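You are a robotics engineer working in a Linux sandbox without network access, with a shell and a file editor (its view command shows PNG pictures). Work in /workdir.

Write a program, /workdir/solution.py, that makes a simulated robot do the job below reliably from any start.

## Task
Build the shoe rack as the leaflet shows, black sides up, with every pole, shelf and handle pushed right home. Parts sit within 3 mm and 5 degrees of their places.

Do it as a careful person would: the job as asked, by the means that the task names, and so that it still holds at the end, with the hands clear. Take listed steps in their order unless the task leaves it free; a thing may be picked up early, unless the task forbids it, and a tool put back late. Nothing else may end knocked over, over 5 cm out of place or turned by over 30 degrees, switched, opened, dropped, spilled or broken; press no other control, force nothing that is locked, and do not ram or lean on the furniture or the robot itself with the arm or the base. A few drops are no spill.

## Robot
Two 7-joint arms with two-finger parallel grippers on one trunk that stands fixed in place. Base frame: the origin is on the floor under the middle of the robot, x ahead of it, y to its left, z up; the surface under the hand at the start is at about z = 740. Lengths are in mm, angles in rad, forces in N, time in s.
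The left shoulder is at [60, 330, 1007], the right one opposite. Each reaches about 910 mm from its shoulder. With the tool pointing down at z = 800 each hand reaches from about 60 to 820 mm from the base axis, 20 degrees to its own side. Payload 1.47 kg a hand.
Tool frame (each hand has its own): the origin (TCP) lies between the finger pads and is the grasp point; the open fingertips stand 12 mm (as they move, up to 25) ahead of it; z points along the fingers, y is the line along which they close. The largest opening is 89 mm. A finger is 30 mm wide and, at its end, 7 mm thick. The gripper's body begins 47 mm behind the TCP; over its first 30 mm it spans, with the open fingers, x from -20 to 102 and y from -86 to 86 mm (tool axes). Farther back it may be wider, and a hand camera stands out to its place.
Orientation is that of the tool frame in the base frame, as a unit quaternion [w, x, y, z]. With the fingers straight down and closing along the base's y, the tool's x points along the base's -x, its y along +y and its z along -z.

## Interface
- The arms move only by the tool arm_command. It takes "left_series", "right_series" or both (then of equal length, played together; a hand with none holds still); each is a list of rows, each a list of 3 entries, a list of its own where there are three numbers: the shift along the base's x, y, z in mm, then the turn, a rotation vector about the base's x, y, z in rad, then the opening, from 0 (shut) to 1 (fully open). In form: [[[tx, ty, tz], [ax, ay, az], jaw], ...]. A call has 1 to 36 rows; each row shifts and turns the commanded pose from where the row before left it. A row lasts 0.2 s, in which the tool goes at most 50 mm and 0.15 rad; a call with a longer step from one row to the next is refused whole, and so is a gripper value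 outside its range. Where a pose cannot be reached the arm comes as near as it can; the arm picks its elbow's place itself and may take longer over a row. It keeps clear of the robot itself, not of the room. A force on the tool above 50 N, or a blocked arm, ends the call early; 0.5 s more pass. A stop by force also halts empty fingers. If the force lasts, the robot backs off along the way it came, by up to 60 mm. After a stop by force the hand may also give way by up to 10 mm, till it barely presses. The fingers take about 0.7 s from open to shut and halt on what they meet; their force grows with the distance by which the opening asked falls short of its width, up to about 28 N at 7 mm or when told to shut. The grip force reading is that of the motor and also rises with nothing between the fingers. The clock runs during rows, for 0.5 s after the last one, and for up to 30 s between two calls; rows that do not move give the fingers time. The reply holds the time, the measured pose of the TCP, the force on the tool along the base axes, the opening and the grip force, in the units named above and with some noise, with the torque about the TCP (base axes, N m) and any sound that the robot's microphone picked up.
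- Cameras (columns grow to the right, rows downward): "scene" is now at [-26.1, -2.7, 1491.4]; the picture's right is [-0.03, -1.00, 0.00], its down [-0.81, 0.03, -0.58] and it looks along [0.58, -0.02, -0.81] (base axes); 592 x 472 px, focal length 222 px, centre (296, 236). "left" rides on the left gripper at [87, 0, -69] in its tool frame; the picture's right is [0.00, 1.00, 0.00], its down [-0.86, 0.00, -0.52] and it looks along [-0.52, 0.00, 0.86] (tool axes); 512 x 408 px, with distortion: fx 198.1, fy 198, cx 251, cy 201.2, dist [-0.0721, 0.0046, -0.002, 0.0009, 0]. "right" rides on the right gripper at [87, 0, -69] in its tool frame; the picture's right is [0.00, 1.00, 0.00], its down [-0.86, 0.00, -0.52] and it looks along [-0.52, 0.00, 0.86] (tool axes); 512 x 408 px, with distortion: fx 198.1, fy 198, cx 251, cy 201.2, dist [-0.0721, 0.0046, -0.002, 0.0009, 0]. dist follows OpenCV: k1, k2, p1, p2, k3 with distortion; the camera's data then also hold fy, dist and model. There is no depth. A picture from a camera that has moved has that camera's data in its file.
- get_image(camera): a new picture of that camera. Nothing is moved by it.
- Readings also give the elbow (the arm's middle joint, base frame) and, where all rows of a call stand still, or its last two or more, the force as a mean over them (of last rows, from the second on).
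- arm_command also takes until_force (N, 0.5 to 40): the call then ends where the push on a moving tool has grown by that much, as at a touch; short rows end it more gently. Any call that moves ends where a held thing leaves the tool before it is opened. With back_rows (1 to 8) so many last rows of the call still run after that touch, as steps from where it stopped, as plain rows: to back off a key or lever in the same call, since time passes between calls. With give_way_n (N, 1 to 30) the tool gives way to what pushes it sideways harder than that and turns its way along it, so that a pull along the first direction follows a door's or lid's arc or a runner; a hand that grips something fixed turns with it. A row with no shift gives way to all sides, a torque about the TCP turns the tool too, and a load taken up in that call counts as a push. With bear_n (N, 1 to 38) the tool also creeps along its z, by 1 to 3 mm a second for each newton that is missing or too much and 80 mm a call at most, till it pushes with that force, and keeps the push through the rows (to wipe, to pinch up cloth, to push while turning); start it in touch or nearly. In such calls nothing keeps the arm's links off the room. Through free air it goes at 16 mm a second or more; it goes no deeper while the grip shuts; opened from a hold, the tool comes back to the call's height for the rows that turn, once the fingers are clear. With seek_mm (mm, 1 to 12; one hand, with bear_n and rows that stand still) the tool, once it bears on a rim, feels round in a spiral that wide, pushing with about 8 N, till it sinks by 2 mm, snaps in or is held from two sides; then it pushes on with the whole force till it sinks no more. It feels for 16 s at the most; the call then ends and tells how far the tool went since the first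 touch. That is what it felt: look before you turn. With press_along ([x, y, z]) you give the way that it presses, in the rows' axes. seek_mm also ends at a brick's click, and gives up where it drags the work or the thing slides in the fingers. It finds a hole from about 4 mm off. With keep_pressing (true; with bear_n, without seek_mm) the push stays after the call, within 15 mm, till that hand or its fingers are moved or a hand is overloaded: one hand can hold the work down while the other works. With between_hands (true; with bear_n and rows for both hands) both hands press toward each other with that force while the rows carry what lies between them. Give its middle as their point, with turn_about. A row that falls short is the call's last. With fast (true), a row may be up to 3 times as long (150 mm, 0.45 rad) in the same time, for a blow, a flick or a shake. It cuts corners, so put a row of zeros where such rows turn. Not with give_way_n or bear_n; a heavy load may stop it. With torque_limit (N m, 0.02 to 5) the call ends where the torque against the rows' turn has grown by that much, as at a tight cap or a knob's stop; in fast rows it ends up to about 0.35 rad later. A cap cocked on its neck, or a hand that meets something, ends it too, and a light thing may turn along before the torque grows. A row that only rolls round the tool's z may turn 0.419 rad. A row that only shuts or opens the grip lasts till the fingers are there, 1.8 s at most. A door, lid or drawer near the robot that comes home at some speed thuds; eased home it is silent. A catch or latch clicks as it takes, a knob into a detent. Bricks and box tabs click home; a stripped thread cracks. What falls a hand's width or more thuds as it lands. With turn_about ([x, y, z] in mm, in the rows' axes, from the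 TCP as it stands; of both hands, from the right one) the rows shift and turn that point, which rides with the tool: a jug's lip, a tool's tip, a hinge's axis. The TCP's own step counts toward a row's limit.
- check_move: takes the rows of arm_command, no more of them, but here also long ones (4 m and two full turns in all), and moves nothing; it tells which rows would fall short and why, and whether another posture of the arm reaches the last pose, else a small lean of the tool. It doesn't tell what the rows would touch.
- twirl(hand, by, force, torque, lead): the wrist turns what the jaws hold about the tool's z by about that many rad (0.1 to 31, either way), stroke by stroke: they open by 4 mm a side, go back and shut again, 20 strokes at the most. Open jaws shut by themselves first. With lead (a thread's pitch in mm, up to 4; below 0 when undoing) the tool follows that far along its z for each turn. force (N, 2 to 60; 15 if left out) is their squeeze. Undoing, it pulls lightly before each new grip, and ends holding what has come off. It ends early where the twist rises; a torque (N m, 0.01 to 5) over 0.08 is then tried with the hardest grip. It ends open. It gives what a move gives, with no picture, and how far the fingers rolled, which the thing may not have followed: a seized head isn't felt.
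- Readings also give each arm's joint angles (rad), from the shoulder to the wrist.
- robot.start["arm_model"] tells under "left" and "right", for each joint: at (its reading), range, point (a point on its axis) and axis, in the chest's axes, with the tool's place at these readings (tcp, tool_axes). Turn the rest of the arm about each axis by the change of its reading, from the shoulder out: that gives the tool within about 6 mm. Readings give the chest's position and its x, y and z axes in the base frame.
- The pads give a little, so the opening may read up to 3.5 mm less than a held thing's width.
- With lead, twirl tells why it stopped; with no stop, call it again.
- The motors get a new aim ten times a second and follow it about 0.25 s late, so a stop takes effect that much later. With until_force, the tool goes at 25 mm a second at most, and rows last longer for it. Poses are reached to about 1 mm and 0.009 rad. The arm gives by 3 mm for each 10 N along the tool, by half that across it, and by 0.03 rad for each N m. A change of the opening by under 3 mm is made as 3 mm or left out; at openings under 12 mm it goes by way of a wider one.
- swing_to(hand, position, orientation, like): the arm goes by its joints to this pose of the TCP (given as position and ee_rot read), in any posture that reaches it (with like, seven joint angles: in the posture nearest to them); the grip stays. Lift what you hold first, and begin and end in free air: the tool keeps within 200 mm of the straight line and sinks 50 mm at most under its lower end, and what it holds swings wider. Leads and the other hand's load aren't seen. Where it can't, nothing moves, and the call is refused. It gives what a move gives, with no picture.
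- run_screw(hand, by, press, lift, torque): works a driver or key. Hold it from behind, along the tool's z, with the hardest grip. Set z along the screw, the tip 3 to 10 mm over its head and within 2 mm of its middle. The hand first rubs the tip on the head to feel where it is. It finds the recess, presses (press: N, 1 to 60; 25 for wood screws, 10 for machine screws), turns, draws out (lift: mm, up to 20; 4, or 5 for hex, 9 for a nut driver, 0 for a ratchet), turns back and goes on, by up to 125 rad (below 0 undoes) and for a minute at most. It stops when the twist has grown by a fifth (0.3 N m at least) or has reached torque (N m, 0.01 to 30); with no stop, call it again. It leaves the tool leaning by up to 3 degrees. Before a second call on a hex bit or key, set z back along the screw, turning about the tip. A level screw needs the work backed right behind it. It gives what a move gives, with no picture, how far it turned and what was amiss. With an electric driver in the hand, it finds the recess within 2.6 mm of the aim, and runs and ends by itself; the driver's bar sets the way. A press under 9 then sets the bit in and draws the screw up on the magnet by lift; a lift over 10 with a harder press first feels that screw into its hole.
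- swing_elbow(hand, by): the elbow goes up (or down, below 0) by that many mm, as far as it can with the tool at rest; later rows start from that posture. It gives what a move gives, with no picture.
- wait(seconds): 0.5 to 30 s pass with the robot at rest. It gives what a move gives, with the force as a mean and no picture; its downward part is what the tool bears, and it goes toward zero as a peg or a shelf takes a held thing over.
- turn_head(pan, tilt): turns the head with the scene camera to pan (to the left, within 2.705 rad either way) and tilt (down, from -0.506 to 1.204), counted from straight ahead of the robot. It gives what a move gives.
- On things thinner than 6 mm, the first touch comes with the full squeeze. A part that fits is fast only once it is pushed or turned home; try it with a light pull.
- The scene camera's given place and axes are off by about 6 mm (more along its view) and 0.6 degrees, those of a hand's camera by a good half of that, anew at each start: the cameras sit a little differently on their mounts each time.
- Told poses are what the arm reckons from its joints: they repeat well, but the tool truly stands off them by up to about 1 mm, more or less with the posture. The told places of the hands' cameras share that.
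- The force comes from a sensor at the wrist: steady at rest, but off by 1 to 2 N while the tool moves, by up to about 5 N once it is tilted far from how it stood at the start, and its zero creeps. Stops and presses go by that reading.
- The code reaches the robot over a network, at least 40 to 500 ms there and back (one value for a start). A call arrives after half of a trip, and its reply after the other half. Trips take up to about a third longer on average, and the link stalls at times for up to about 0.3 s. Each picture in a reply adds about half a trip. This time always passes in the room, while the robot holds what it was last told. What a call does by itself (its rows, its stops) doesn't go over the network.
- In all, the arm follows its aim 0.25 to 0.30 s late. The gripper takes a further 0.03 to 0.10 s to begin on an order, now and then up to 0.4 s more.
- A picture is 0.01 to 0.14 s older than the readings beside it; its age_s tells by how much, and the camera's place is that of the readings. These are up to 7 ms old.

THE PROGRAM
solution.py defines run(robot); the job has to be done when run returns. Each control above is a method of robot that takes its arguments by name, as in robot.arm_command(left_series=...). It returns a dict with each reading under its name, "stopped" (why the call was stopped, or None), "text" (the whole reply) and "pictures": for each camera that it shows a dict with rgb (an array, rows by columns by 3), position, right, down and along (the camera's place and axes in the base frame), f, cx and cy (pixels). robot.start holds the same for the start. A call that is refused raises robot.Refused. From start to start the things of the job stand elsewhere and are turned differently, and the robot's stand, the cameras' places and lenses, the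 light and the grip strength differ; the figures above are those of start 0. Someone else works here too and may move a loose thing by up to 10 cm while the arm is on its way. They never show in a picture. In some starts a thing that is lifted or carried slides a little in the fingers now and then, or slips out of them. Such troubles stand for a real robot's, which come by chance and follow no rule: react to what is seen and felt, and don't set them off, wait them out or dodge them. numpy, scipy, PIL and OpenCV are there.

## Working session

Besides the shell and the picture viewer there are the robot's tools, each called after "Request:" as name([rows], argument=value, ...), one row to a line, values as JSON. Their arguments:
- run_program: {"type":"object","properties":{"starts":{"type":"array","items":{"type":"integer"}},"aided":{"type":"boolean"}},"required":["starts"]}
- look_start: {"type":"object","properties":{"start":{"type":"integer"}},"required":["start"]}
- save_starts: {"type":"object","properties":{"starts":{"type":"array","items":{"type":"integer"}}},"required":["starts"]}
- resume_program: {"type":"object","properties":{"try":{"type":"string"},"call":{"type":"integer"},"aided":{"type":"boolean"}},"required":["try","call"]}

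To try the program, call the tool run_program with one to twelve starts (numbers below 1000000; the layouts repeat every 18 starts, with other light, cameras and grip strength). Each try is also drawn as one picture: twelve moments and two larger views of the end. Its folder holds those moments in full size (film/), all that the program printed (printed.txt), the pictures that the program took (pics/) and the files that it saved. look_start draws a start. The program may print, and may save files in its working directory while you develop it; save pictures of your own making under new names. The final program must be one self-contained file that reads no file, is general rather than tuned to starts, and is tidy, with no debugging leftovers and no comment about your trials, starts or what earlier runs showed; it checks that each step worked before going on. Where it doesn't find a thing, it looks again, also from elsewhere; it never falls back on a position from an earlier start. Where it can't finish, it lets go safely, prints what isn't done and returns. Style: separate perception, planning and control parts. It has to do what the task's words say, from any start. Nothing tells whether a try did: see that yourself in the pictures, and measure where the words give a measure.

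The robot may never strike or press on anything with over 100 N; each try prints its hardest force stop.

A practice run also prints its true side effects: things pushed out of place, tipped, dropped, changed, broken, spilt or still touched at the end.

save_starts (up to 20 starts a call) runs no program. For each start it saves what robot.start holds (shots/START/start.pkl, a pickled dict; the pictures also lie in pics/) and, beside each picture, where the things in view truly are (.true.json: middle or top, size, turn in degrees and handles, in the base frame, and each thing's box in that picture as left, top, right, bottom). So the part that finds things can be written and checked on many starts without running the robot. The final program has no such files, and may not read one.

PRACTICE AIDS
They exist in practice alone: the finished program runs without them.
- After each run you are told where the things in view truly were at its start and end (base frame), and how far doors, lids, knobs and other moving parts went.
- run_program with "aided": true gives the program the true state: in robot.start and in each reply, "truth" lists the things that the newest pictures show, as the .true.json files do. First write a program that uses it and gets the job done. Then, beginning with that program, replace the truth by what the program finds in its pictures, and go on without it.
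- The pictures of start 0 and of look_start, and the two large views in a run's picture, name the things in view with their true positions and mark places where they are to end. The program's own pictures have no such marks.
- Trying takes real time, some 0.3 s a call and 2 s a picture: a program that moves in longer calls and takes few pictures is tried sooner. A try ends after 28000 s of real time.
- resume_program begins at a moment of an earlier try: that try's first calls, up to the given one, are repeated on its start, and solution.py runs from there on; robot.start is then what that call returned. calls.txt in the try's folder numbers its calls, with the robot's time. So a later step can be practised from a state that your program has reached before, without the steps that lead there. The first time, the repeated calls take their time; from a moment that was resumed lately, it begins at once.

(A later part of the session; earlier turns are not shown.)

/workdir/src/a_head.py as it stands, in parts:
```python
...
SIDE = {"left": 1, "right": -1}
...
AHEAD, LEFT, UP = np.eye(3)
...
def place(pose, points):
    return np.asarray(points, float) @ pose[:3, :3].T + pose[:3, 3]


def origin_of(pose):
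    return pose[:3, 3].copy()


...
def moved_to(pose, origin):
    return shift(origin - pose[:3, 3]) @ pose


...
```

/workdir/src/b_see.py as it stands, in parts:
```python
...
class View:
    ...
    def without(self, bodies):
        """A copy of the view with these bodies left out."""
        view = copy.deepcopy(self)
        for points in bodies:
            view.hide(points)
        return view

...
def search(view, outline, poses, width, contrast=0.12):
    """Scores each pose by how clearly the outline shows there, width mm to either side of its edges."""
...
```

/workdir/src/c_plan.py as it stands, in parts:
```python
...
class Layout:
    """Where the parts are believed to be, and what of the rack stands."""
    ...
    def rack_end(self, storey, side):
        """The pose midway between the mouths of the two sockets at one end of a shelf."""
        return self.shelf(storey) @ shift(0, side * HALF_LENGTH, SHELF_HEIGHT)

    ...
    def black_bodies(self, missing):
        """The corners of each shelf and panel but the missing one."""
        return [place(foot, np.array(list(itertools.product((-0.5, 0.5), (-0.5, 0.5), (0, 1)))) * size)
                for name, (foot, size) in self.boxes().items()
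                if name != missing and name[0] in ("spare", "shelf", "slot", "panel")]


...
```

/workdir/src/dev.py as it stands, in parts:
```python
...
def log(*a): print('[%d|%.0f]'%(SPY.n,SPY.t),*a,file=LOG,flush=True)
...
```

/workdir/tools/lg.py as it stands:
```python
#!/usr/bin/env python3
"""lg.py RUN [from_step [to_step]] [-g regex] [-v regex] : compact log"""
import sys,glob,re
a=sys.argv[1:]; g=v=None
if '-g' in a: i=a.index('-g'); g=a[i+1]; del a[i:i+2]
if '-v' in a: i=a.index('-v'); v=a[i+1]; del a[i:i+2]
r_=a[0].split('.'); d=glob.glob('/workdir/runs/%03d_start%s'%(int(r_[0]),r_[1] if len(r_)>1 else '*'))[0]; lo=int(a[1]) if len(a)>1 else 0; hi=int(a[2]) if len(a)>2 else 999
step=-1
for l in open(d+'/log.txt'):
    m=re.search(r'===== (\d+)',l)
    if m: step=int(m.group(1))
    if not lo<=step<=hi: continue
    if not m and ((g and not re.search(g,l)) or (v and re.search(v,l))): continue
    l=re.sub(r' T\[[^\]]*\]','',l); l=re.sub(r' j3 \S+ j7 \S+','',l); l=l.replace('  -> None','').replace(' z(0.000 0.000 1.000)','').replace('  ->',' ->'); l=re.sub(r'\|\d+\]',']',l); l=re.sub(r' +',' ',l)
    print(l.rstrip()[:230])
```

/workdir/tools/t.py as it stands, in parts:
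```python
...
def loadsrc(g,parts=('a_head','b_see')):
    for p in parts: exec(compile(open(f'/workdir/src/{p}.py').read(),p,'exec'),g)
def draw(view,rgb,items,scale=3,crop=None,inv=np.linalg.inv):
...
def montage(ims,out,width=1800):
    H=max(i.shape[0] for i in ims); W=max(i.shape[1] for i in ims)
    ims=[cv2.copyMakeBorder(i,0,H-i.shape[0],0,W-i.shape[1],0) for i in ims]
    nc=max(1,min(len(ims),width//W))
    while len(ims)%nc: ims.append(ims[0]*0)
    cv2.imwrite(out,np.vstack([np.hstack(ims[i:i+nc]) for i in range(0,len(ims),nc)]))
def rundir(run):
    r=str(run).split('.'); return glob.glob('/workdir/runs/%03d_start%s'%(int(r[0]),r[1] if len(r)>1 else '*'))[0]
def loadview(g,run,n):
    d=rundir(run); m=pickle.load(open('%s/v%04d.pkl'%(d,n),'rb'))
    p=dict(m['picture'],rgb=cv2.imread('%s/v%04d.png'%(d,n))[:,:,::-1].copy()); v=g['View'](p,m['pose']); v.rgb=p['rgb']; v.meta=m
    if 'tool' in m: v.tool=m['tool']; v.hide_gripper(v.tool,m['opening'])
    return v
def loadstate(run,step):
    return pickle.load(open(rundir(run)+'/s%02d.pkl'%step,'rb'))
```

```bash
cd /workdir && python3 tools/lg.py 64.108 7 15 -g '=====|find_panel|HELD panel|touch|find_stand' | grep -A5 panel | grep -v pole | cut -c1-140 | head -40; cat > tmp/d7.py <<'EOF'
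import sys,os,re; sys.path.insert(0,'/workdir/tools')
from t import *
G={}; loadsrc(G,('a_head','b_see','c_plan')); exec(os.environ.get('CFG',''),G); globals().update({k:v for k,v in G.items() if not k.startswith('__')})
np.set_printoptions(precision=1,suppress=True,linewidth=200)
run,step,last=sys.argv[1],int(sys.argv[2]),int(sys.argv[3])
vs=[int(m[1]) for x in open(rundir(run)+'/log.txt') if (m:=re.search(r'\] view (\d+) ',x)) and int(m[1])<=last][-6:]
views=[loadview(G,run,n) for n in vs]; hand=views[0].meta['name']; L=Layout(); L.__dict__.update(loadstate(run,step)['layout'])
_fit=G['fit']; F=[]
def fit2(*a,**k):
    r=_fit(*a,**k); F.append(r); print(place(a[2],-60*UP),a[2][:3,2]*100,'->',place(r[0],-60*UP),r[0][:3,2]*100,round(r[1],2)); return r
G['fit']=fit2
spot=moved_to(L.rack,(origin_of(L.rack_end(0,SIDE[hand]))+origin_of(L.stands[hand]))/2); B=L.black_bodies(('slot',hand,min(L.full_slots[hand])))
G['find_fallen_panel'](views,spot,B)
best=max(F,key=lambda f:f[1])[0]
montage([draw(v.without(B),v.rgb,[(panel_outline,best)],2,(60,0,460,300)) for v in views],'/workdir/tmp/m.png',2400)
EOF
OMP_NUM_THREADS=1 python3 tmp/d7.py 66.86 14 526; OMP_NUM_THREADS=1 python3 tmp/d7.py 66.91 8 274
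```

```text
[188] ===== 7 right panel on shelf 1
[191] find_panel -> <469.5 -299.1 872.0 y0.36>
[202] HELD panel truth-belief [ 1. -0.6 0.4] tilt 0 yaw -91.0
[209] touch -> True right at <461.1 -240.9 908.5 y0.35 z(0.086 -0.002 -0.996)> F[ 0.2 -0.5 0.5] o1.7 sw-3
[211] ===== 8 left panel on shelf 1
[215] find_panel -> <524.0 258.1 872.0 y1.20>
[226] HELD panel truth-belief [1.4 0.8 0.5] tilt 0 yaw -89.0
[230] touch -> True left at <463.7 163.6 908.2 y-0.01 z(0.086 0.004 -0.996)> F[ 0.1 -0.4 0.1] o1.7 sw-1
[232] ===== 9 shelf 2
[251] touch -> True left at <265.3 457.5 785.5 y90.06 z(0.208 -0.003 -0.978)> F[ 0.1 -0.6 -0.3] o22.8 sw24
[267] touch -> True left at <464.4 167.5 967.3 y0.09 z(-0.004 -0.195 -0.981)> F[-0.1 -0.9 -0.1] o13.9 sw9
[269] touch -> False left at <465.1 167.6 966.8 y0.10 z(-0.002 -0.199 -0.980)> F[-0.2 -0.5 8.3] o13.9 sw9
--
[448] ===== 14 right panel on shelf 2
[451] find_panel
[453] find_panel -> <470.0 -348.9 872.0 y0.18>
[460] ===== 14 right panel on shelf 2
[463] find_panel -> <470.5 -348.8 872.0 y0.44>
[471] HELD panel truth-belief [ -0. -0.4 -10.9] tilt 0 yaw -90.0
[473] touch -> True right at <463.5 -243.2 1089.7 y0.47 z(0.086 -0.006 -0.996)> F[ 0.1 -0.1 0. ] o1.7 sw-4
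[475] ===== 15 left panel on shelf 2
[479] find_panel -> <522.9 308.9 872.0 y1.42>
[487] HELD panel truth-belief [1.1 0.3 0.7] tilt 0 yaw -89.0
[491] touch -> True left at <463.2 160.4 1081.6 y-0.24 z(0.090 0.002 -0.996)> F[ 0.3 -0.9 0. ] o1.7 sw5
[ 473.3 -135.3  811.1] [-8.1 -0.8 99.7] -> [ 473.9 -133.4  812.1] [ -1.8   0.3 100. ] 0.21
[482.  -52.4 833. ] [-13.5 -45.9  87.8] -> [481.1 -50.  834.1] [-10.9 -44.2  89. ] 0.14
[472.8 -48.7 845.5] [42.9 30.3 85.1] -> [474.9 -54.5 852.6] [44.8 29.  84.6] 0.13
[ 503.8 -335.2  804.2] [  2.6 -70.8  70.6] -> [ 506.1 -338.5  806.9] [ -2.5 -69.2  72.1] 0.21
[473.9 -76.9 783.6] [24.4 69.9 67.2] -> [478.5 -77.7 780.6] [22.4 69.5 68.3] 0.16
[479.4 -69.6 829.9] [ -8.7 -76.   64.4] -> [480.8 -70.4 829.7] [-16.6 -78.3  60. ] 0.19
[479.5 -33.2 830. ] [52.4 30.6 79.5] -> [479.5 -31.6 829. ] [50.7 30.3 80.7] 0.11
[474.1 -67.8 766.8] [28.2 94.9 13.9] -> [481.  -66.2 761.1] [29.4 95.1  9.4] 0.15
[555.1 211.2 799.8] [  0.7 -29.9  95.4] -> [550.4 212.  800.8] [ -2.  -26.   96.5] 0.26
[549.4 209.8 799.8] [ -2.5 -30.8  95.1] -> [550.4 212.  800.8] [ -2.  -26.   96.5] 0.25
[552.7 210.5 798.5] [ -1.1 -29.7  95.5] -> [550.4 212.  800.8] [ -2.  -26.   96.5] 0.26
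[553.1 210.4 799.4] [ -0.8 -30.9  95.1] -> [550.3 212.  800.8] [ -1.9 -26.1  96.5] 0.25
[543.7 402.8 815. ] [-17.4  63.3  75.4] -> [549.2 402.  818.2] [-15.4  64.7  74.7] 0.16
[533.4 167.1 760.8] [  2.  -99.1  13.5] -> [536.3 168.9 760.5] [  3.5 -98.   19.8] 0.18
[538.9 167.2 750.5] [-7.3 99.7  3.4] -> [538.6 167.5 751.7] [-4.  99.8 -4.2] 0.2
[539.7 167.7 751.8] [-7.3 99.7  0.6] -> [540.7 168.1 754. ] [-5.  99.5 -8.7] 0.2
```

```bash
cd /workdir; ls; wc -l src/*.py; cat tools/mk.py
```

```text
pics
runs
shots
solution.py
src
start0
tmp
tools
  161 src/a_head.py
  516 src/b_see.py
  258 src/c_plan.py
  183 src/d_move.py
  105 src/dev.py
  665 src/e_job.py
    5 src/f_run.py
 1893 total
#!/usr/bin/env python3
"""mk.py final | mk.py [resume=RUN:STEP] [stop=N] [truth=pole,shelf]"""
import sys,pickle,glob,types
src=''.join(open(f'/workdir/src/{p}.py').read() for p in ('a_head','b_see','c_plan','d_move','e_job','f_run'))
if 'final' not in sys.argv:
    o=dict(a.split('=') for a in sys.argv[1:]); res=None
    if 'resume' in o:
        r,s=o['resume'].split(':'); r=r.split('.'); d=glob.glob('/workdir/runs/%03d_start%s'%(int(r[0]),r[1] if len(r)>1 else '*'))[0]; res='%s/s%02d.pkl'%(d,int(s))
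        print('try',d.split('/')[-1],'call',pickle.load(open(res,'rb'))['n'])
    src+='\nRESUME=%r\nSTOP=%s\nTRUTH=%r\n'%(res,o.get('stop','None'),o.get('truth','').split(',') if 'truth' in o else None)+open('/workdir/src/dev.py').read()
    if 'extra' in o: src+=open(o['extra']).read()
open('/workdir/solution.py','w').write(src)
compile(src,'solution.py','exec')
```

```bash
cd /workdir; cat src/e_job.py
```

```text
# ======================================================================================
# The job
# ======================================================================================

FINGERTIPS = np.array([0, 0, fingertip_reach(0)])
FINGER_HALF_WIDTH = 15.0
POLE_GRIPS = (25, 16, 8)   # how far under its top a pole may be held
FREE_DEPTH = 7.5           # how far a pole goes into a socket before it needs a push
CLOTH_FELT_TOP = 32.0      # where a light touch on a shelf's cloth ends
HANDLE_FELT_TOP = 58.0     # a handle's top over its seats, as the pads feel it under a firm push
HOME = 2.0                 # how far above its seat a pressed part may be felt
TRIES = 7

POLE_RODS = [((0, 0, 5), (0, 0, POLE_LENGTH - 5), POLE_RADIUS)]
PANEL_RODS = [((-HALF_SPAN, 0, -z), (HALF_SPAN, 0, -z), 10) for z in (10, 60, 110)]
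SHELF_RODS = [(corner(x, 1, 23), corner(x, -1, 23), 23) for x in (-0.9, 0, 0.9)]
HANDLE_RODS = [((x, HALF_SPAN, 0), (x, -HALF_SPAN, 0), 9) for x in (-8, 22, HANDLE_HEIGHT)]


class Builder:
    """Builds the rack in the leaflet's order. Each hand serves its own end of the rack.

    A step goes on from whatever state it finds, so after a mishap it is simply called again.
    """

    def __init__(self, robot):
        self.arms = Arms(robot)
        self.cameras = Cameras(robot, self.arms.aim)
        self.layout = Layout()
        self.planner = Planner(robot, self.layout)
        self.at_rest = {hand: False for hand in HANDS}
        self.mishaps = self.misses = 0     # in the step at hand

    def steps(self):
        """The steps as (name, method, arguments)."""
        steps = [("finding the parts", self.survey, ())]
        steps += [(f"checking the {hand} camera", self.calibrate, (hand,)) for hand in HANDS]
        for storey in (0, 1):
            for hand, x_sign in itertools.product(HANDS, (-1, 1)):
                name = f"{'front' if x_sign < 0 else 'rear'} {hand} pole on shelf {storey + 1}"
                steps.append((name, self.fit_pole, (hand, storey, (x_sign, SIDE[hand]))))
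            steps += [(f"{hand} panel on shelf {storey + 1}", self.fit_panel, (hand, storey)) for hand in HANDS[::-1]]
            steps.append((f"shelf {storey + 2}", self.fit_shelf, (HANDS[storey], storey + 1)))
        return steps + [(f"{hand} handle", self.fit_handle, (hand,)) for hand in HANDS]

    def build(self):
        """Does the steps, and leaves the hands empty and clear. Returns the names of the steps not done."""
        steps = self.steps()
        while steps and self.attempt(*steps[0]):
            del steps[0]
        for hand in HANDS:
            self.attempt(f"clearing the {hand} hand", self.withdraw, (hand,))
        return [name for name, _, _ in steps]

    def attempt(self, name, method, arguments):
        self.mishaps = self.misses = 0
        while self.mishaps < TRIES:
            try:
                method(*arguments)
                return True
            except (Mishap, self.arms.robot.Refused) as trouble:
                self.mishaps += 1
                self.misses += isinstance(trouble, Miss)
                print(f"{name}: {trouble}")
        return False

    def aim_off(self):
        """How far to aim beside the place that is seen: nothing, unless a part has missed twice."""
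        return 0.0 if self.misses < 2 else 3.0 * (-1) ** self.misses

    # ---- getting about ----

    def look(self, hand):
        return self.cameras.from_hand(hand, self.arms.pose(hand), self.arms.opening(hand))

    def go(self, hand, goal, ignore=(), stride=40.0):
        load, balls = self.arms.load[hand], None
        if load:
            ignore, balls = [*ignore, load.source], load.balls()
        route = self.planner.route(hand, self.arms.aim[hand], goal, self.arms.opening(hand), balls, ignore)
        self.at_rest[hand] = False
        for stage in stages(self.arms.aim[hand], route):
            self.arms.travel(hand, stage, stride)
            for _ in range(2):
                if self.planner.elbow_droop(hand, stage[-1], self.arms.elbow(hand)) > 15:
                    self.arms.raise_elbow(hand)

    def rest(self, hand):
        if not self.at_rest[hand]:
            pose = self.planner.rest(hand)
            self.go(hand, pose)
            if self.arms.is_twisted(hand):
                self.arms.swing_to(hand, pose, self.planner.bearing(hand, origin_of(pose)))
            self.at_rest[hand] = True

    def unwind(self, hand):
        if self.arms.is_twisted(hand):
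            self.rest(hand)

    def make_ready(self, hand):
        """Gets ready for work with one hand, with the other one out of the way."""
        self.rest(OTHER[hand])
        self.unwind(hand)

    def put_back(self, hand):
        """Sets what the hand holds down where it was taken from."""
        load = self.arms.load[hand]
        self.go(hand, shift(135 * UP) @ load.taken_at, stride=20.0)
        self.arms.touch(hand, -140 * UP, 3.0, 4.5)
        self.arms.release(hand, load.width + 8)
        self.arms.move_by(hand, 70 * UP)

    def withdraw(self, hand):
        if self.arms.load[hand]:
            self.put_back(hand)
        self.rest(hand)

    # ---- finding things ----

    def survey(self):
        for hand in HANDS:
            pose = self.planner.rest(hand)
            self.arms.swing_to(hand, pose, self.planner.bearing(hand, origin_of(pose)))
        for pan, tilt in ((0, 0), (0.25, 0.1), (-0.25, 0.1)):
            if self.find_parts(self.cameras.overview(pan, tilt)):
                self.layout.fence_off_leaflet()
                return
        self.layout.rack = None
        raise Mishap("not all parts were found")

    def find_parts(self, view):
        """Enters in the layout roughly where the parts are. Returns whether all showed clearly."""
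        layout, scores = self.layout, []

        def find(outline, guess, reach, yaw_reach, contrast):
            pose, score = find_on_table(view, outline, guess, reach, yaw_reach * DEG, 8, contrast)
            scores.append(score)
            return pose

        layout.rack = find(cloth_outline, level((500, 0, TABLE_Z), 0), (160, 240), 25, 0.12)
        layout.block = find(block_outline, layout.rack @ shift(240, 0, 0), (120, 200), 35, 0.3)
        for hand, side in SIDE.items():
            layout.stands[hand] = find(stand_outline, layout.rack @ shift(60, side * 300, 0), (200, 100), 25, 0.3)
            beyond = layout.rack @ shift(60, side * 500, 0) @ turn(side * 90 * DEG * UP)
            layout.spare_shelves[hand] = find(cloth_outline, beyond, (140, 220), 25, 0.12)
            layout.spare_handles[hand] = layout.rack @ shift(-220, side * 135, COLLAR_RADIUS)
        return min(scores) > 0.2

    def calibrate(self, hand):
        """Finds how the hand's camera sits, from views of the base shelf's sockets."""
        self.make_ready(hand)
        self.arms.grip(hand, 0)
        layout, mount, sightings, misfit = self.layout, self.cameras.mount[hand], [], np.inf
        for swing, tilt, distance, inward in ((0, 20, 330, 130), (80, 5, 270, 0), (-80, 5, 270, 60),
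                                              (-30, 35, 270, 30), (10, 0, 250, 0)):
            target = place(layout.rack_end(0, SIDE[hand]), (0, -SIDE[hand] * inward, 0))
            heading = self.planner.bearing(hand, target) + SIDE[hand] * swing * DEG
            self.go(hand, viewing_pose(target, heading, tilt * DEG, distance))
            view = self.look(hand)
            found = find_shelf_roughly(view, layout.rack)
            if found:
                sightings += [(self.arms.pose(hand) @ mount, signs, unit((spot - view.eye) @ view.pose[:3, :3]))
                              for signs, spot in found[1].items()]
                step, layout.rack, misfit = solve_mount(sightings, found[0])
                self.cameras.mount[hand] = nudge(mount, step)
        if len(sightings) < 8 or misfit > 1.0:
            self.cameras.mount[hand] = mount
            raise Mishap("the views of the base shelf's sockets were too few, or did not agree")
        self.sight_block(hand)
        layout.stands[hand] = self.sight_fixture(hand, "panel stand", find_stand, layout.stands[hand])

    def sight_fixture(self, hand, name, finder, guess):
        """Finds a wooden fixture from right above it, or else from other sides."""
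        target = origin_of(guess) + 30 * UP
        for swing, tilt, distance in ((0, 20, 320), (-25, 30, 350), (25, 25, 350)):
            heading = (yaw_of(guess) + self.planner.bearing(hand, target)) / 2 + swing * DEG
            self.go(hand, self.planner.within_reach(hand, viewing_pose(target, heading, tilt * DEG, distance, 14 * DEG)))
            pose = finder(self.look(hand), guess)
            if pose is not None:
                return pose
        raise Mishap(f"the {name} was not found")

    def sight_block(self, hand):
        finder = functools.partial(find_block, full_holes=self.layout.full_holes)
        self.layout.block = self.sight_fixture(hand, "block", finder, self.layout.block)

    def track_rack(self, hand):
        """Finds the rack again by its top shelf, most exactly at the hand's end. Returns how far it had moved."""
        layout, view, side = self.layout, self.look(hand), SIDE[hand]
        before = layout.shelf(layout.top_level)
        pose, _ = find_shelf_outline(view, before)
        pose, support = find_rack_end(view, pose, side, layout.topmost_at(side))
        if support < 0.6:
            raise Mishap("the rack was not found")
        layout.rack = pose @ shift(-layout.top_level * TIER * UP)
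        return np.linalg.norm(difference(before, pose)[0])

    def sight_rack(self, hand):
        self.watch_end(hand, self.layout.top_level)
        self.track_rack(hand)

    def sight_sockets(self, hand, storey, wanted):
        """Finds open sockets of the rack's top shelf, and with them the rack. Returns them by corner."""
        layout, view = self.layout, self.look(hand)
        sockets = find_sockets(view, layout.shelf(storey), 10, layout.open_sockets(storey))
        if not set(wanted) <= set(sockets):
            self.sight_rack(hand)
            raise Mishap("the socket was not where it was expected")
        layout.rack = settle_on_sockets(view, layout.shelf(storey), sockets) @ shift(-storey * TIER * UP)
        return sockets

    # ---- pressing ----

    @contextlib.contextmanager
    def pressing(self, hand, top, dome, ignore, force):
        """Keeps the shut fingertips pressed on a spot that is at top once its part is home.

        dome is the spot's radius, or 0 where it is flat. Gives how far above home the spot is felt.
        """
        arms = self.arms
        if arms.jaw[hand] > 0:
            arms.grip(hand, 0)
        contact = FINGERTIPS if dome else FINGERTIPS - FINGER_HALF_WIDTH * AHEAD

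        def approach(heading, tilt):
            touching = tool_pose(top - dome * UP, heading, tilt) @ shift(-contact - dome * UP)
            return [shift(rise * UP) @ touching for rise in (22, 0)]

        tilts = tilts_near(5, 5, 30)
        hover, home = approach(*self.planner.best_stance(hand, top, approach, 0, tilts, ignore, swings=(0, -30, 30)))
        self.go(hand, hover, ignore)
        arms.align(hand, hover, contact, 1.0)
        free, wanted = arms.force(hand), place(home, contact)[2]
        arms.touch(hand, -28 * UP, 3.0, 2.5)
        left_over = arms.press(hand, contact, force, wanted - 8, free) - wanted
        if left_over < -4:
            arms.travel(hand, [hover], 10.0)
            self.sight_rack(hand)
            raise Mishap("the part was not under the fingers that were to press it")
        try:
            yield left_over
        finally:
            arms.ease_off(hand)
            arms.travel(hand, [hover], 10.0)

    def press_home(self, hand, top, dome, ignore, force):
        with self.pressing(hand, top, dome, ignore, force) as left_over:
            return left_over

    def steadying(self, hand):
        """Holds the hand's end of the rack down, since the top sways under a push."""
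        layout, side = self.layout, SIDE[hand]
        height = HANDLE_FELT_TOP if side in layout.rack_handles else END_BAR_TOP - SHELF_HEIGHT
        return self.pressing(hand, place(layout.rack_end(2, side), height * UP), 0, [("shelf", 2), ("handle", side)], 18.0)

    # ---- poles ----

    def fit_pole(self, hand, storey, signs):
        self.make_ready(hand)
        if (storey, signs) not in self.layout.rack_poles:
            if not self.arms.load[hand]:
                self.fetch_pole(hand, self.layout.socket(storey, signs))
            self.insert_pole(hand, storey, signs)
        top, name = self.layout.pole_top(storey, signs), ("pole", storey, signs)
        if not any(self.press_home(hand, top, POLE_RADIUS, [name], force) < HOME for force in (35.0, 45.0)):
            raise Mishap("the pole did not go home")

    def track_block(self, hand, empty_holes):
        outline = functools.partial(block_outline, empty_holes=empty_holes)
        self.layout.block, _ = fit(self.look(hand), outline, self.layout.block, (2, 2, 0, 0, 0, 0.005))

    def fetch_pole(self, hand, socket):
        """Draws a pole from the block, in a hold that also suits its socket. A pole's frame is at its lower tip."""
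        layout, arms, planner = self.layout, self.arms, self.planner
        own = [hole for hole in layout.full_holes if (hole < 4) == (hand == "left")]
        hole = min(own, key=lambda hole: abs(hole - 3.5))

        def holding(tip, heading, tilt, depth):
            return tool_pose(tip + (POLE_LENGTH - depth) * UP, heading, tilt)

        def approach(heading, hold):
            return [holding(layout.hole_floor(hole) + rise * UP, heading, *hold) for rise in (hold[1] + 35, 0)]

        holds = {(tilt, depth): cost + max(POLE_GRIPS) - depth
                 + planner.strain(hand, [holding(socket + 16 * UP, planner.bearing(hand, socket), tilt, depth)], 10)
                 for tilt, cost in tilts_near(15, 0, 35).items() for depth in POLE_GRIPS}
        stance = planner.best_stance(hand, layout.hole_floor(hole), approach, 24, holds, [("hole", hole)])
        arms.grip(hand, 24)
        self.go(hand, approach(*stance)[0])
        self.track_block(hand, layout.empty_holes())
        hover, grasp = approach(*stance)
        if arms.follow(hand, [grasp], 5.0, until_force=5.0):
            arms.align(hand, grasp, np.zeros(3), 0.7)
            arms.take(hand, level(layout.hole_floor(hole), stance[0]), POLE_RODS, ("hole", hole), (7, 12))
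        load = arms.load[hand]
        if not load:
            arms.grip(hand, 24)
            arms.travel(hand, [hover], 15.0)
            self.sight_block(hand)
            raise Mishap("no pole came between the fingers")
        arms.move_by(hand, (BLOCK_SIZE[2] - BLOCK_FLOOR + 30) * UP, 6.0)
        self.track_block(hand, layout.empty_holes() + [hole])
        tip = layout.hole_floor(hole) + (arms.pose(hand)[2, 3] - load.taken_at[2, 3]) * UP
        load.pose = inverse(arms.pose(hand)) @ level(tip, stance[0])
< truncated lines 306-393 >
...the hand leans outward, and the panel swings into line."""
        arms, edge = self.arms, -10 * UP
        holds = [turn(-SIDE[hand] * lean * DEG * AHEAD, edge) @ tool_pose((offset, 0, 3), 0, tilt * DEG)
                 for lean in (0, 15, 30) for offset in (0, -25, 25, -50) for tilt in (5, 15, 25)]
        paths = [[panel, shift(130 * UP) @ panel], [shift(POLE_LENGTH * UP) @ goal, goal]]
        hold = self.planner.best_hold(hand, holds, paths, 24, [source])
        lean, grasp = np.arcsin(-hold[2, 1]), panel @ hold
        if self.planner.gaps(hand, np.array([grasp]), 24, ignore=[source])[0] < 0:
            raise Mishap("the panel lies where the hand cannot get at it")
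        in_line = panel @ turn(lean * AHEAD, edge)
        hover = shift(32 * in_line[:3, 2]) @ grasp
        arms.grip(hand, 24)
        self.go(hand, hover, [source])
        if arms.follow(hand, [grasp], 5.0, until_force=4.0):
            arms.align(hand, grasp, np.zeros(3), 0.7)
            arms.take(hand, in_line, PANEL_RODS, source, (0.7, 12))
        if not arms.load[hand]:
            arms.grip(hand, 24)
            arms.travel(hand, [hover], 15.0)
            raise Mishap("the panel did not come between the fingers")
        arms.move_by(hand, 130 * UP - PANEL_HEIGHT * np.sin(lean) * panel[:3, 1], 15.0)

    def slide_panel_on(self, hand, storey):
        layout, arms, load, side = self.layout, self.arms, self.arms.load[hand], SIDE[hand]
        over_poles = POLE_LENGTH - SOCKET_DEPTH + 18

        def hand_at(outward, rise):
            return layout.rack_end(storey, side) @ shift(0, side * outward, PANEL_HEIGHT + rise) @ inverse(load.pose)

        self.go(hand, hand_at(45, over_poles))
        self.track_rack(hand)
        hover = hand_at(self.aim_off(), over_poles)
        arms.travel(hand, [hover], 15.0)
        arms.align(hand, hover, place(load.pose, [(s * HALF_SPAN, 0, -PANEL_HEIGHT) for s in (1, -1)]), 1.0)
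        arms.touch(hand, -(over_poles + 4) * UP, 3.0, 4.5)
        if arms.pose(hand)[2, 3] > hand_at(0, 20)[2, 3]:
            arms.travel(hand, [hover], 15.0)
            raise Miss("the panel did not slide down the poles")
        arms.release(hand, 24)
        arms.move_by(hand, 70 * UP)

    # ---- shelves ----

    def fit_shelf(self, hand, storey):
        layout, watcher = self.layout, OTHER[hand]
        for either in HANDS:
            if not self.arms.load[either]:
                self.unwind(either)
        if layout.top_level < storey:
            self.watch_end(watcher, storey)
            if not self.arms.load[hand]:
                self.watch_end(hand, storey)
                loose = shift((SOCKET_DEPTH - FREE_DEPTH) * UP) @ layout.shelf(storey)
                if not all(self.end_is_on_poles(looker, storey, loose) for looker in HANDS):
                    self.track_rack(hand)
                    self.rest(hand)
                    self.fetch_shelf(hand, storey)
            if self.arms.load[hand]:
                self.swing_shelf_over(hand, storey)
                self.set_shelf_on(hand, storey)
            del layout.spare_shelves[hand]
            layout.top_level = storey
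        left_over = [self.press_home(presser, place(layout.shelf(storey), corner(0, SIDE[presser], END_BAR_TOP)), 0,
                                     [("shelf", storey)], 45.0) for presser in (watcher, hand, watcher, hand)]
        if max(left_over[2:]) > HOME:
            raise Mishap("the shelf did not go home")

    def watch_end(self, hand, storey, distance=260):
        """Brings the hand's camera over its end of the rack, clear of a shelf that comes to this storey.

        A handle is seen from further out, so that it shows against the cloth.
        """
        outward = 120 if SIDE[hand] in self.layout.rack_handles else -30
        target = place(self.layout.rack_end(storey, SIDE[hand]), (0, SIDE[hand] * outward, 25))

        def pose_for(heading, tilt):
            return [viewing_pose(target, heading, tilt, distance, 14 * DEG)]

        tilts = tilts_near(20, 20, 50)
        self.go(hand, pose_for(*self.planner.best_stance(hand, target, pose_for, 60, tilts, swings=(0, -20, 20)))[0])
        if not self.arms.load[hand]:
            self.arms.grip(hand, 60)

    def end_is_on_poles(self, hand, storey, guess):
        """Whether the hand's camera sees a shelf's sockets right over the poles at its end of the rack."""
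        seen, end = find_held_shelf(self.look(hand), guess, -SIDE[hand]), corner(0, SIDE[hand])
        if seen is None:
            return False
        off = place(seen, end) - place(self.layout.shelf(storey), end)
        return np.linalg.norm(off[:2]) < 4.5 and abs(off[2] - SOCKET_DEPTH / 2) < SOCKET_DEPTH

    def fetch_shelf(self, hand, storey):
        """Lifts the hand's spare shelf by its near end bar."""
        layout, arms, side, source = self.layout, self.arms, SIDE[hand], ("spare", hand)
        close, far_off = (tool_pose(corner(-0.2, y * side, z), 0, 15 * DEG) for y, z in ((1, 150), (0.5, 330)))
        for vantage in (close, far_off, close):
            self.go(hand, layout.spare_shelves[hand] @ vantage)
            found = find_shelf(self.look(hand), layout.spare_shelves[hand])
            if found:
                shelf = layout.spare_shelves[hand] = found[0]
                if all((x, side) in found[1] for x in (1, -1)):
                    break
        else:
            raise Mishap("the shelf was not found")
        # The further the fingers lean outward, the deeper they get between the bar and the cloth.
        manners = [(lean, 0) for lean in (18, 15, 12, 9, 7)] + [(7, tilt) for tilt in range(5, 31, 5)]
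        holds = [turn(-side * lean * DEG * AHEAD, corner(0, side, 30)) @ tool_pose(corner(0, side, 24), 0, -tilt * DEG)
                 @ shift(-FINGERTIPS) for lean, tilt in manners]
        hold = self.planner.best_hold(hand, holds, [[shelf], [layout.shelf(storey)]], 24, list(layout.boxes()))
        hover = shelf @ hold @ shift(-22 * UP)
        arms.grip(hand, 23)
        self.go(hand, hover, [source])
        if self.mishaps < 3 and not find_sockets(self.look(hand), shelf, 2, [(1, side), (-1, side)]):
            raise Mishap("the shelf was no longer where it had been seen")
        arms.align(hand, hover, FINGERTIPS, 0.6)
        arms.touch(hand, 30 * hover[:3, 2], 2.0)
        if place(inverse(shelf) @ arms.pose(hand), FINGERTIPS)[2] < END_BAR_TOP - 5.5:
            arms.take(hand, shelf, SHELF_RODS, source, (10.5, 19))
        if not arms.load[hand]:
            arms.grip(hand, 23)
            arms.travel(hand, [hover], 15.0)
            raise Mishap("the end bar did not come between the fingers")
        arms.move_by(hand, 40 * UP, 8.0)

    def swing_shelf_over(self, hand, storey):
        """Brings the shelf over the poles with its far end raised. Each end of the rack counts as its own hand saw it."""
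        layout, arms, load, side = self.layout, self.arms, self.arms.load[hand], SIDE[hand]
        near, far = corner(0, side), corner(0, -side)
        raised = shift((SOCKET_DEPTH + 25) * UP) @ turn(-side * 6 * DEG * AHEAD, near)
        near_end = place(layout.rack, near)
        if np.linalg.norm((place(arms.pose(hand) @ load.pose, near) - near_end)[:2]) < 30:
            return
        standby = load.taken_at @ load.pose @ raised
        lift = storey * TIER * UP - np.clip(place(standby, near)[0] - 300, 0, 50) * AHEAD
        arms.travel(hand, [shift(lift) @ standby @ inverse(load.pose)], 20.0, 0.05)
        if self.track_rack(OTHER[hand]) > 10:
            raise Mishap("the rack had moved")
        layout.rack = match_level(layout.rack, [near, far], [near_end, place(layout.rack, far)], np.ones(2))
        arms.travel(hand, [layout.shelf(storey) @ raised @ inverse(load.pose)], 20.0, 0.08)

    def sight_far_end(self, hand, storey):
        """Finds how the shelf hangs in the hand, with the other hand's camera; it backs off if it has to."""
        tool, load, side = self.arms.pose(hand), self.arms.load[hand], SIDE[hand]
        believed = tool @ load.pose
        for distance in (None, 310, 350):
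            if distance:
                self.watch_end(OTHER[hand], storey, distance)
            seen = find_held_shelf(self.look(OTHER[hand]), believed, side)
            if seen is not None:
                ends = place(believed, corner(0, side)), place(seen, corner(0, -side))
                load.pose = inverse(tool) @ shelf_between(*ends, side, believed[:3, 0])
                return
        raise Mishap("the shelf's far end was not seen")

    def set_shelf_on(self, hand, storey):
        """Lines the shelf up under the other hand's camera, and sets it on the poles."""
        layout, arms, load, side, watcher = self.layout, self.arms, self.arms.load[hand], SIDE[hand], OTHER[hand]
        near, far = corner(0, side), corner(0, -side)
        for rise in (14, 6, 5):
            self.sight_far_end(hand, storey)
            hover = layout.shelf(storey) @ shift(0, self.aim_off(), SOCKET_DEPTH + rise) @ inverse(load.pose)
            arms.follow(hand, [hover], 8.0, 0.03)
        arms.align(hand, hover, place(load.pose, [near, far]), 1.0)
        if not (arms.touch(hand, -20 * UP, 4.0) and self.end_is_on_poles(watcher, storey, arms.pose(hand) @ load.pose)):
            arms.move_by(hand, 30 * UP, 8.0)
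            raise Miss("the shelf did not settle on the poles")
        arms.touch(hand, -6 * UP, 12.0)
        self.let_go_of_shelf(hand)

    def let_go_of_shelf(self, hand):
        """Draws the fingers off the end bar, and feels that it stays behind.

        A leaning finger can jam between the bar and the cloth, so the hand first comes upright.
        """
        arms, tool, load = self.arms, self.arms.pose(hand), self.arms.load[hand]
        shelf = tool @ load.pose
        lean = np.arcsin(tool[:3, 2] @ shelf[:3, 1])
        upright = turn(-lean * shelf[:3, 0], place(shelf, (0, SIDE[hand] * CLOTH_END, CLOTH_TOP))) @ tool
        arms.ease_off(hand)
        for play in (5, 14, 28):
            arms.release(hand, load.width + play)
            arms.follow(hand, [upright, shift(18 * UP) @ upright], 4.0, 0.05)
            if arms.grip(hand, 0) < 3:
                arms.move_by(hand, 20 * UP)
                return
        arms.release(hand, 60)
        raise Mishap("the shelf did not come off the fingers")

    # ---- handles ----

    def fit_handle(self, hand):
        layout, side = self.layout, SIDE[hand]
        self.make_ready(hand)
        if side not in layout.rack_handles:
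            if not self.arms.load[hand]:
                self.rest(hand)
                self.fetch_handle(hand)
            self.sight_rack(OTHER[hand])
            with self.steadying(OTHER[hand]):
                self.insert_handle(hand)
        tops = [place(layout.rack_end(2, side), (x, 0, HANDLE_FELT_TOP)) for x in (0, 65, -65)]
        left_over = [self.press_home(hand, top, 0, [("handle", side)], force) for top, force in zip(tops, (45, 38, 38))]
        if max(left_over[1:]) > HOME:
            raise Mishap("the handle did not go home")

    def fetch_handle(self, hand):
        """Picks up a handle by its bar, with the camera toward the leg that is to be the rear one."""
        layout, arms, side = self.layout, self.arms, SIDE[hand]
        bar = np.array([HANDLE_HEIGHT, side * 8, HANDLE_RADIUS - COLLAR_RADIUS])

        def above_bar(height, lean, tilt=0):
            return turn(-lean * DEG * LEFT, bar) @ tool_pose(bar + height * UP, side * 90 * DEG, tilt * DEG)

        arms.grip(hand, 26)
        for vantage, reach, yaw_reach in ((above_bar(150, 15, 15), (70, 90), 20), (above_bar(260, 15, 20), 160, 180)):
            self.go(hand, layout.spare_handles[hand] @ vantage)
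            handle = find_handle(self.look(hand), layout.spare_handles[hand], reach, yaw_reach * DEG)
            if handle is not None:
                break
        else:
            raise Mishap("the handle was not found")
        layout.spare_handles[hand] = handle
        holds = [above_bar(19, lean) for lean in (3, 7, 12)]
        hover = shift(35 * UP) @ handle @ self.planner.best_hold(hand, holds, [[shift(60 * UP) @ handle, handle]], 26, ["table"])
        self.go(hand, hover, ["table"])
        if self.mishaps < 3 and not shows_handle_at(self.look(hand), handle, side):
            raise Mishap("the handle was no longer where it had been seen")
        arms.align(hand, hover, FINGERTIPS, 0.7)
        arms.touch(hand, -41 * UP, 2.0, 3.0)
        if place(arms.pose(hand), FINGERTIPS)[2] < TABLE_Z + 7:
            arms.move_by(hand, 1.0 * UP)
            arms.take(hand, handle @ turn(1.3 * DEG * LEFT), HANDLE_RODS, ("spare handle", hand), (12, 17))
        if not arms.load[hand]:
            arms.grip(hand, 26)
            arms.travel(hand, [hover], 15.0)
            raise Mishap("the handle did not come between the fingers")
        arms.move_by(hand, 60 * UP, 10.0)
        beside = place(layout.rack_end(1, side), (-220, side * 90, 100))
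        self.go(hand, moved_to(arms.aim[hand], beside))

    def insert_handle(self, hand):
        layout, arms, load, side = self.layout, self.arms, self.arms.load[hand], SIDE[hand]

        def hand_at(ahead, outward, rise, roll=0):
            standing = frame((ahead, side * outward, PEG_LENGTH + rise), side * LEFT, UP)
            pose = layout.rack_end(2, side) @ standing @ inverse(load.pose)
            return turn(side * roll * DEG * layout.rack[:3, 0], origin_of(pose)) @ pose

        self.go(hand, layout.rack_end(2, side) @ tool_pose((-85, side * 75, 100), 0, 27 * DEG))
        self.sight_sockets(hand, 2, [(1, side), (-1, side)])
        self.go(hand, hand_at(-80, -100, 30, 50))
        seen = find_held_handle(self.look(hand), arms.pose(hand) @ load.pose, side)
        if seen is None:
            raise Mishap("the handle was not seen in the hand")
        load.pose = inverse(arms.pose(hand)) @ seen
        hover, pegs = hand_at(0, self.aim_off(), 4), place(load.pose, [(-PEG_LENGTH, y, 0) for y in (HALF_SPAN, -HALF_SPAN)])
        self.go(hand, hand_at(0, 0, 25))
        arms.travel(hand, [hover], 15.0)
        arms.align(hand, hover, pegs, 0.8)
        free, entered, bar = arms.steady_force(hand), True, place(load.pose, (HANDLE_HEIGHT, 0, 0))
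        mouth = place(hand_at(0, 0, 0), bar)[2]
        with contextlib.suppress(Slip):     # a handle that slips here stays in its sockets, as pressing will show
            entered = arms.press(hand, bar, 11.0, mouth - FREE_DEPTH, free) < mouth - FREE_DEPTH / 2
            if entered:
                arms.press(hand, bar, 44.0, mouth - PEG_LENGTH - 4, free)
                arms.ease_off(hand)
                entered = arms.is_held_back(hand, free)
        if not entered:
            arms.travel(hand, [hand_at(0, 0, 20)], 10.0)
            raise Miss("the handle did not go into its sockets")
        arms.release(hand, 30)
        layout.rack_handles.append(side)
        arms.move_by(hand, -60 * arms.aim[hand][:3, 2])
```

```bash
cd /workdir; sed -n 300,400p src/e_job.py
```

```text
            self.sight_block(hand)
            raise Mishap("no pole came between the fingers")
        arms.move_by(hand, (BLOCK_SIZE[2] - BLOCK_FLOOR + 30) * UP, 6.0)
        self.track_block(hand, layout.empty_holes() + [hole])
        tip = layout.hole_floor(hole) + (arms.pose(hand)[2, 3] - load.taken_at[2, 3]) * UP
        load.pose = inverse(arms.pose(hand)) @ level(tip, stance[0])

    def insert_pole(self, hand, storey, signs):
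        layout, arms, load = self.layout, self.arms, self.arms.load[hand]
        socket, tip = layout.socket(storey, signs), origin_of(load.pose)

        def above_socket(heading, tilt):
            return [level(socket + rise * UP, heading) @ inverse(load.pose) for rise in (20, -SOCKET_DEPTH)]

        heading, _ = self.planner.best_stance(hand, socket, above_socket, 10, {0: 0}, swings=(0, -20, 20, -40, 40))
        self.go(hand, level(socket + 25 * UP, heading) @ shift(-45, 0, 0) @ inverse(load.pose))
        socket = self.sight_sockets(hand, storey, [signs])[signs]
        hover = level(socket + 16 * UP, heading) @ shift(self.aim_off(), 0, 0) @ inverse(load.pose)
        arms.travel(hand, [hover], 15.0)
        arms.align(hand, hover, tip, 0.6)
        entered = True
        with contextlib.suppress(Slip):     # a pole that slips here lands in its socket, as pressing will show
            arms.touch(hand, -29 * UP, 4.0)
            entered = place(arms.pose(hand), tip)[2] < socket[2] - FREE_DEPTH / 2
            if entered:
                arms.touch(hand, -14 * UP, 19.0)
        if not entered:
            arms.travel(hand, [shift(10 * UP) @ hover], 10.0)
            self.feel_for_tip(hand, place(layout.shelf(storey), corner(0.4 * signs[0], 0.7 * signs[1], CLOTH_FELT_TOP)), heading)
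            raise Miss("the pole did not go into its socket")
        arms.release(hand, 26)
        layout.full_holes.remove(load.source[1])
        layout.rack_poles.append((storey, signs))
        arms.move_by(hand, (max(POLE_GRIPS) + 42) * UP)

    def feel_for_tip(self, hand, spot, heading):
        """Finds how far a pole has slid in the fingers, by touching its tip on a known spot."""
        arms, load = self.arms, self.arms.load[hand]
        hover = level(spot + 40 * UP, heading) @ inverse(load.pose)
        self.go(hand, hover)
        if arms.touch(hand, -55 * UP, 2.5, 3.0):
            load.pose = load.pose @ shift((spot - origin_of(arms.pose(hand) @ load.pose)) * UP)
        arms.travel(hand, [hover], 15.0)

    # ---- panels ----

    def fit_panel(self, hand, storey):
        layout, side = self.layout, SIDE[hand]
        slot, goal = min(layout.full_slots[hand]), layout.rack_end(storey, side) @ shift(PANEL_HEIGHT * UP)
        self.make_ready(hand)
        if not self.arms.load[hand]:
            panel = self.sight_panel(hand, storey, slot)
            if np.linalg.norm(difference(panel, goal)[0]) > 7:
                self.fetch_panel(hand, panel, goal, ("slot", hand, slot))
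        if self.arms.load[hand]:
            self.slide_panel_on(hand, storey)
        layout.full_slots[hand].remove(slot)
        layout.rack_panels.append((storey, side))

    def sight_panel(self, hand, storey, slot):
        """Finds a panel on its stand or, after a mishap, wherever it has fallen."""
        layout, start = self.layout, self.layout.slot(hand, slot)
        self.arms.grip(hand, 40)
        for vantage, reach in ((tool_pose((-20, 0, 90), 0, 15 * DEG), 10), (tool_pose((-30, 0, 130), 0, 20 * DEG), (35, 20))):
            self.go(hand, start @ vantage)
            panel = find_panel(self.look(hand), start, reach)
            if panel is not None:
                return panel
        if self.mishaps:
            spot = moved_to(layout.rack, (origin_of(layout.rack_end(0, SIDE[hand])) + origin_of(layout.stands[hand])) / 2)
            views = self.look_round(hand, origin_of(spot) + (370 + 130 * storey) * UP)
            panel = find_fallen_panel(views, spot, layout.black_bodies(("slot", hand, slot)))
            if panel is not None:
                return panel
        layout.stands[hand] = self.sight_fixture(hand, "panel stand", find_stand, layout.stands[hand])
        raise Mishap("the panel was not on its stand")

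    def look_round(self, hand, middle):
        """Takes views downward from six places round a point."""
        self.arms.grip(hand, 80)
        views = []
        for x, y in ((0, -130), (0, 0), (0, 130), (-130, 130), (-130, 0), (-130, -130)):
            eye = middle + (x, SIDE[hand] * y, 0)

            def pose_for(heading, tilt):
                return [tool_pose(eye, heading, tilt) @ shift(-CAMERA_IN_TOOL)]

            stance = self.planner.best_stance(hand, eye, pose_for, 80, tilts_near(25, 20, 45), swings=(0, -20, 20))
            self.go(hand, self.planner.within_reach(hand, pose_for(*stance)[0]))
            views.append(self.look(hand))
        return views

    def fetch_panel(self, hand, panel, goal, source):
        """Lifts a panel by its top edge. Near the rack the hand leans outward, and the panel swings into line."""
        arms, edge = self.arms, -10 * UP
        holds = [turn(-SIDE[hand] * lean * DEG * AHEAD, edge) @ tool_pose((offset, 0, 3), 0, tilt * DEG)
                 for lean in (0, 15, 30) for offset in (0, -25, 25, -50) for tilt in (5, 15, 25)]
        paths = [[panel, shift(130 * UP) @ panel], [shift(POLE_LENGTH * UP) @ goal, goal]]
        hold = self.planner.best_hold(hand, holds, paths, 24, [source])
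        lean, grasp = np.arcsin(-hold[2, 1]), panel @ hold
        if self.planner.gaps(hand, np.array([grasp]), 24, ignore=[source])[0] < 0:
```

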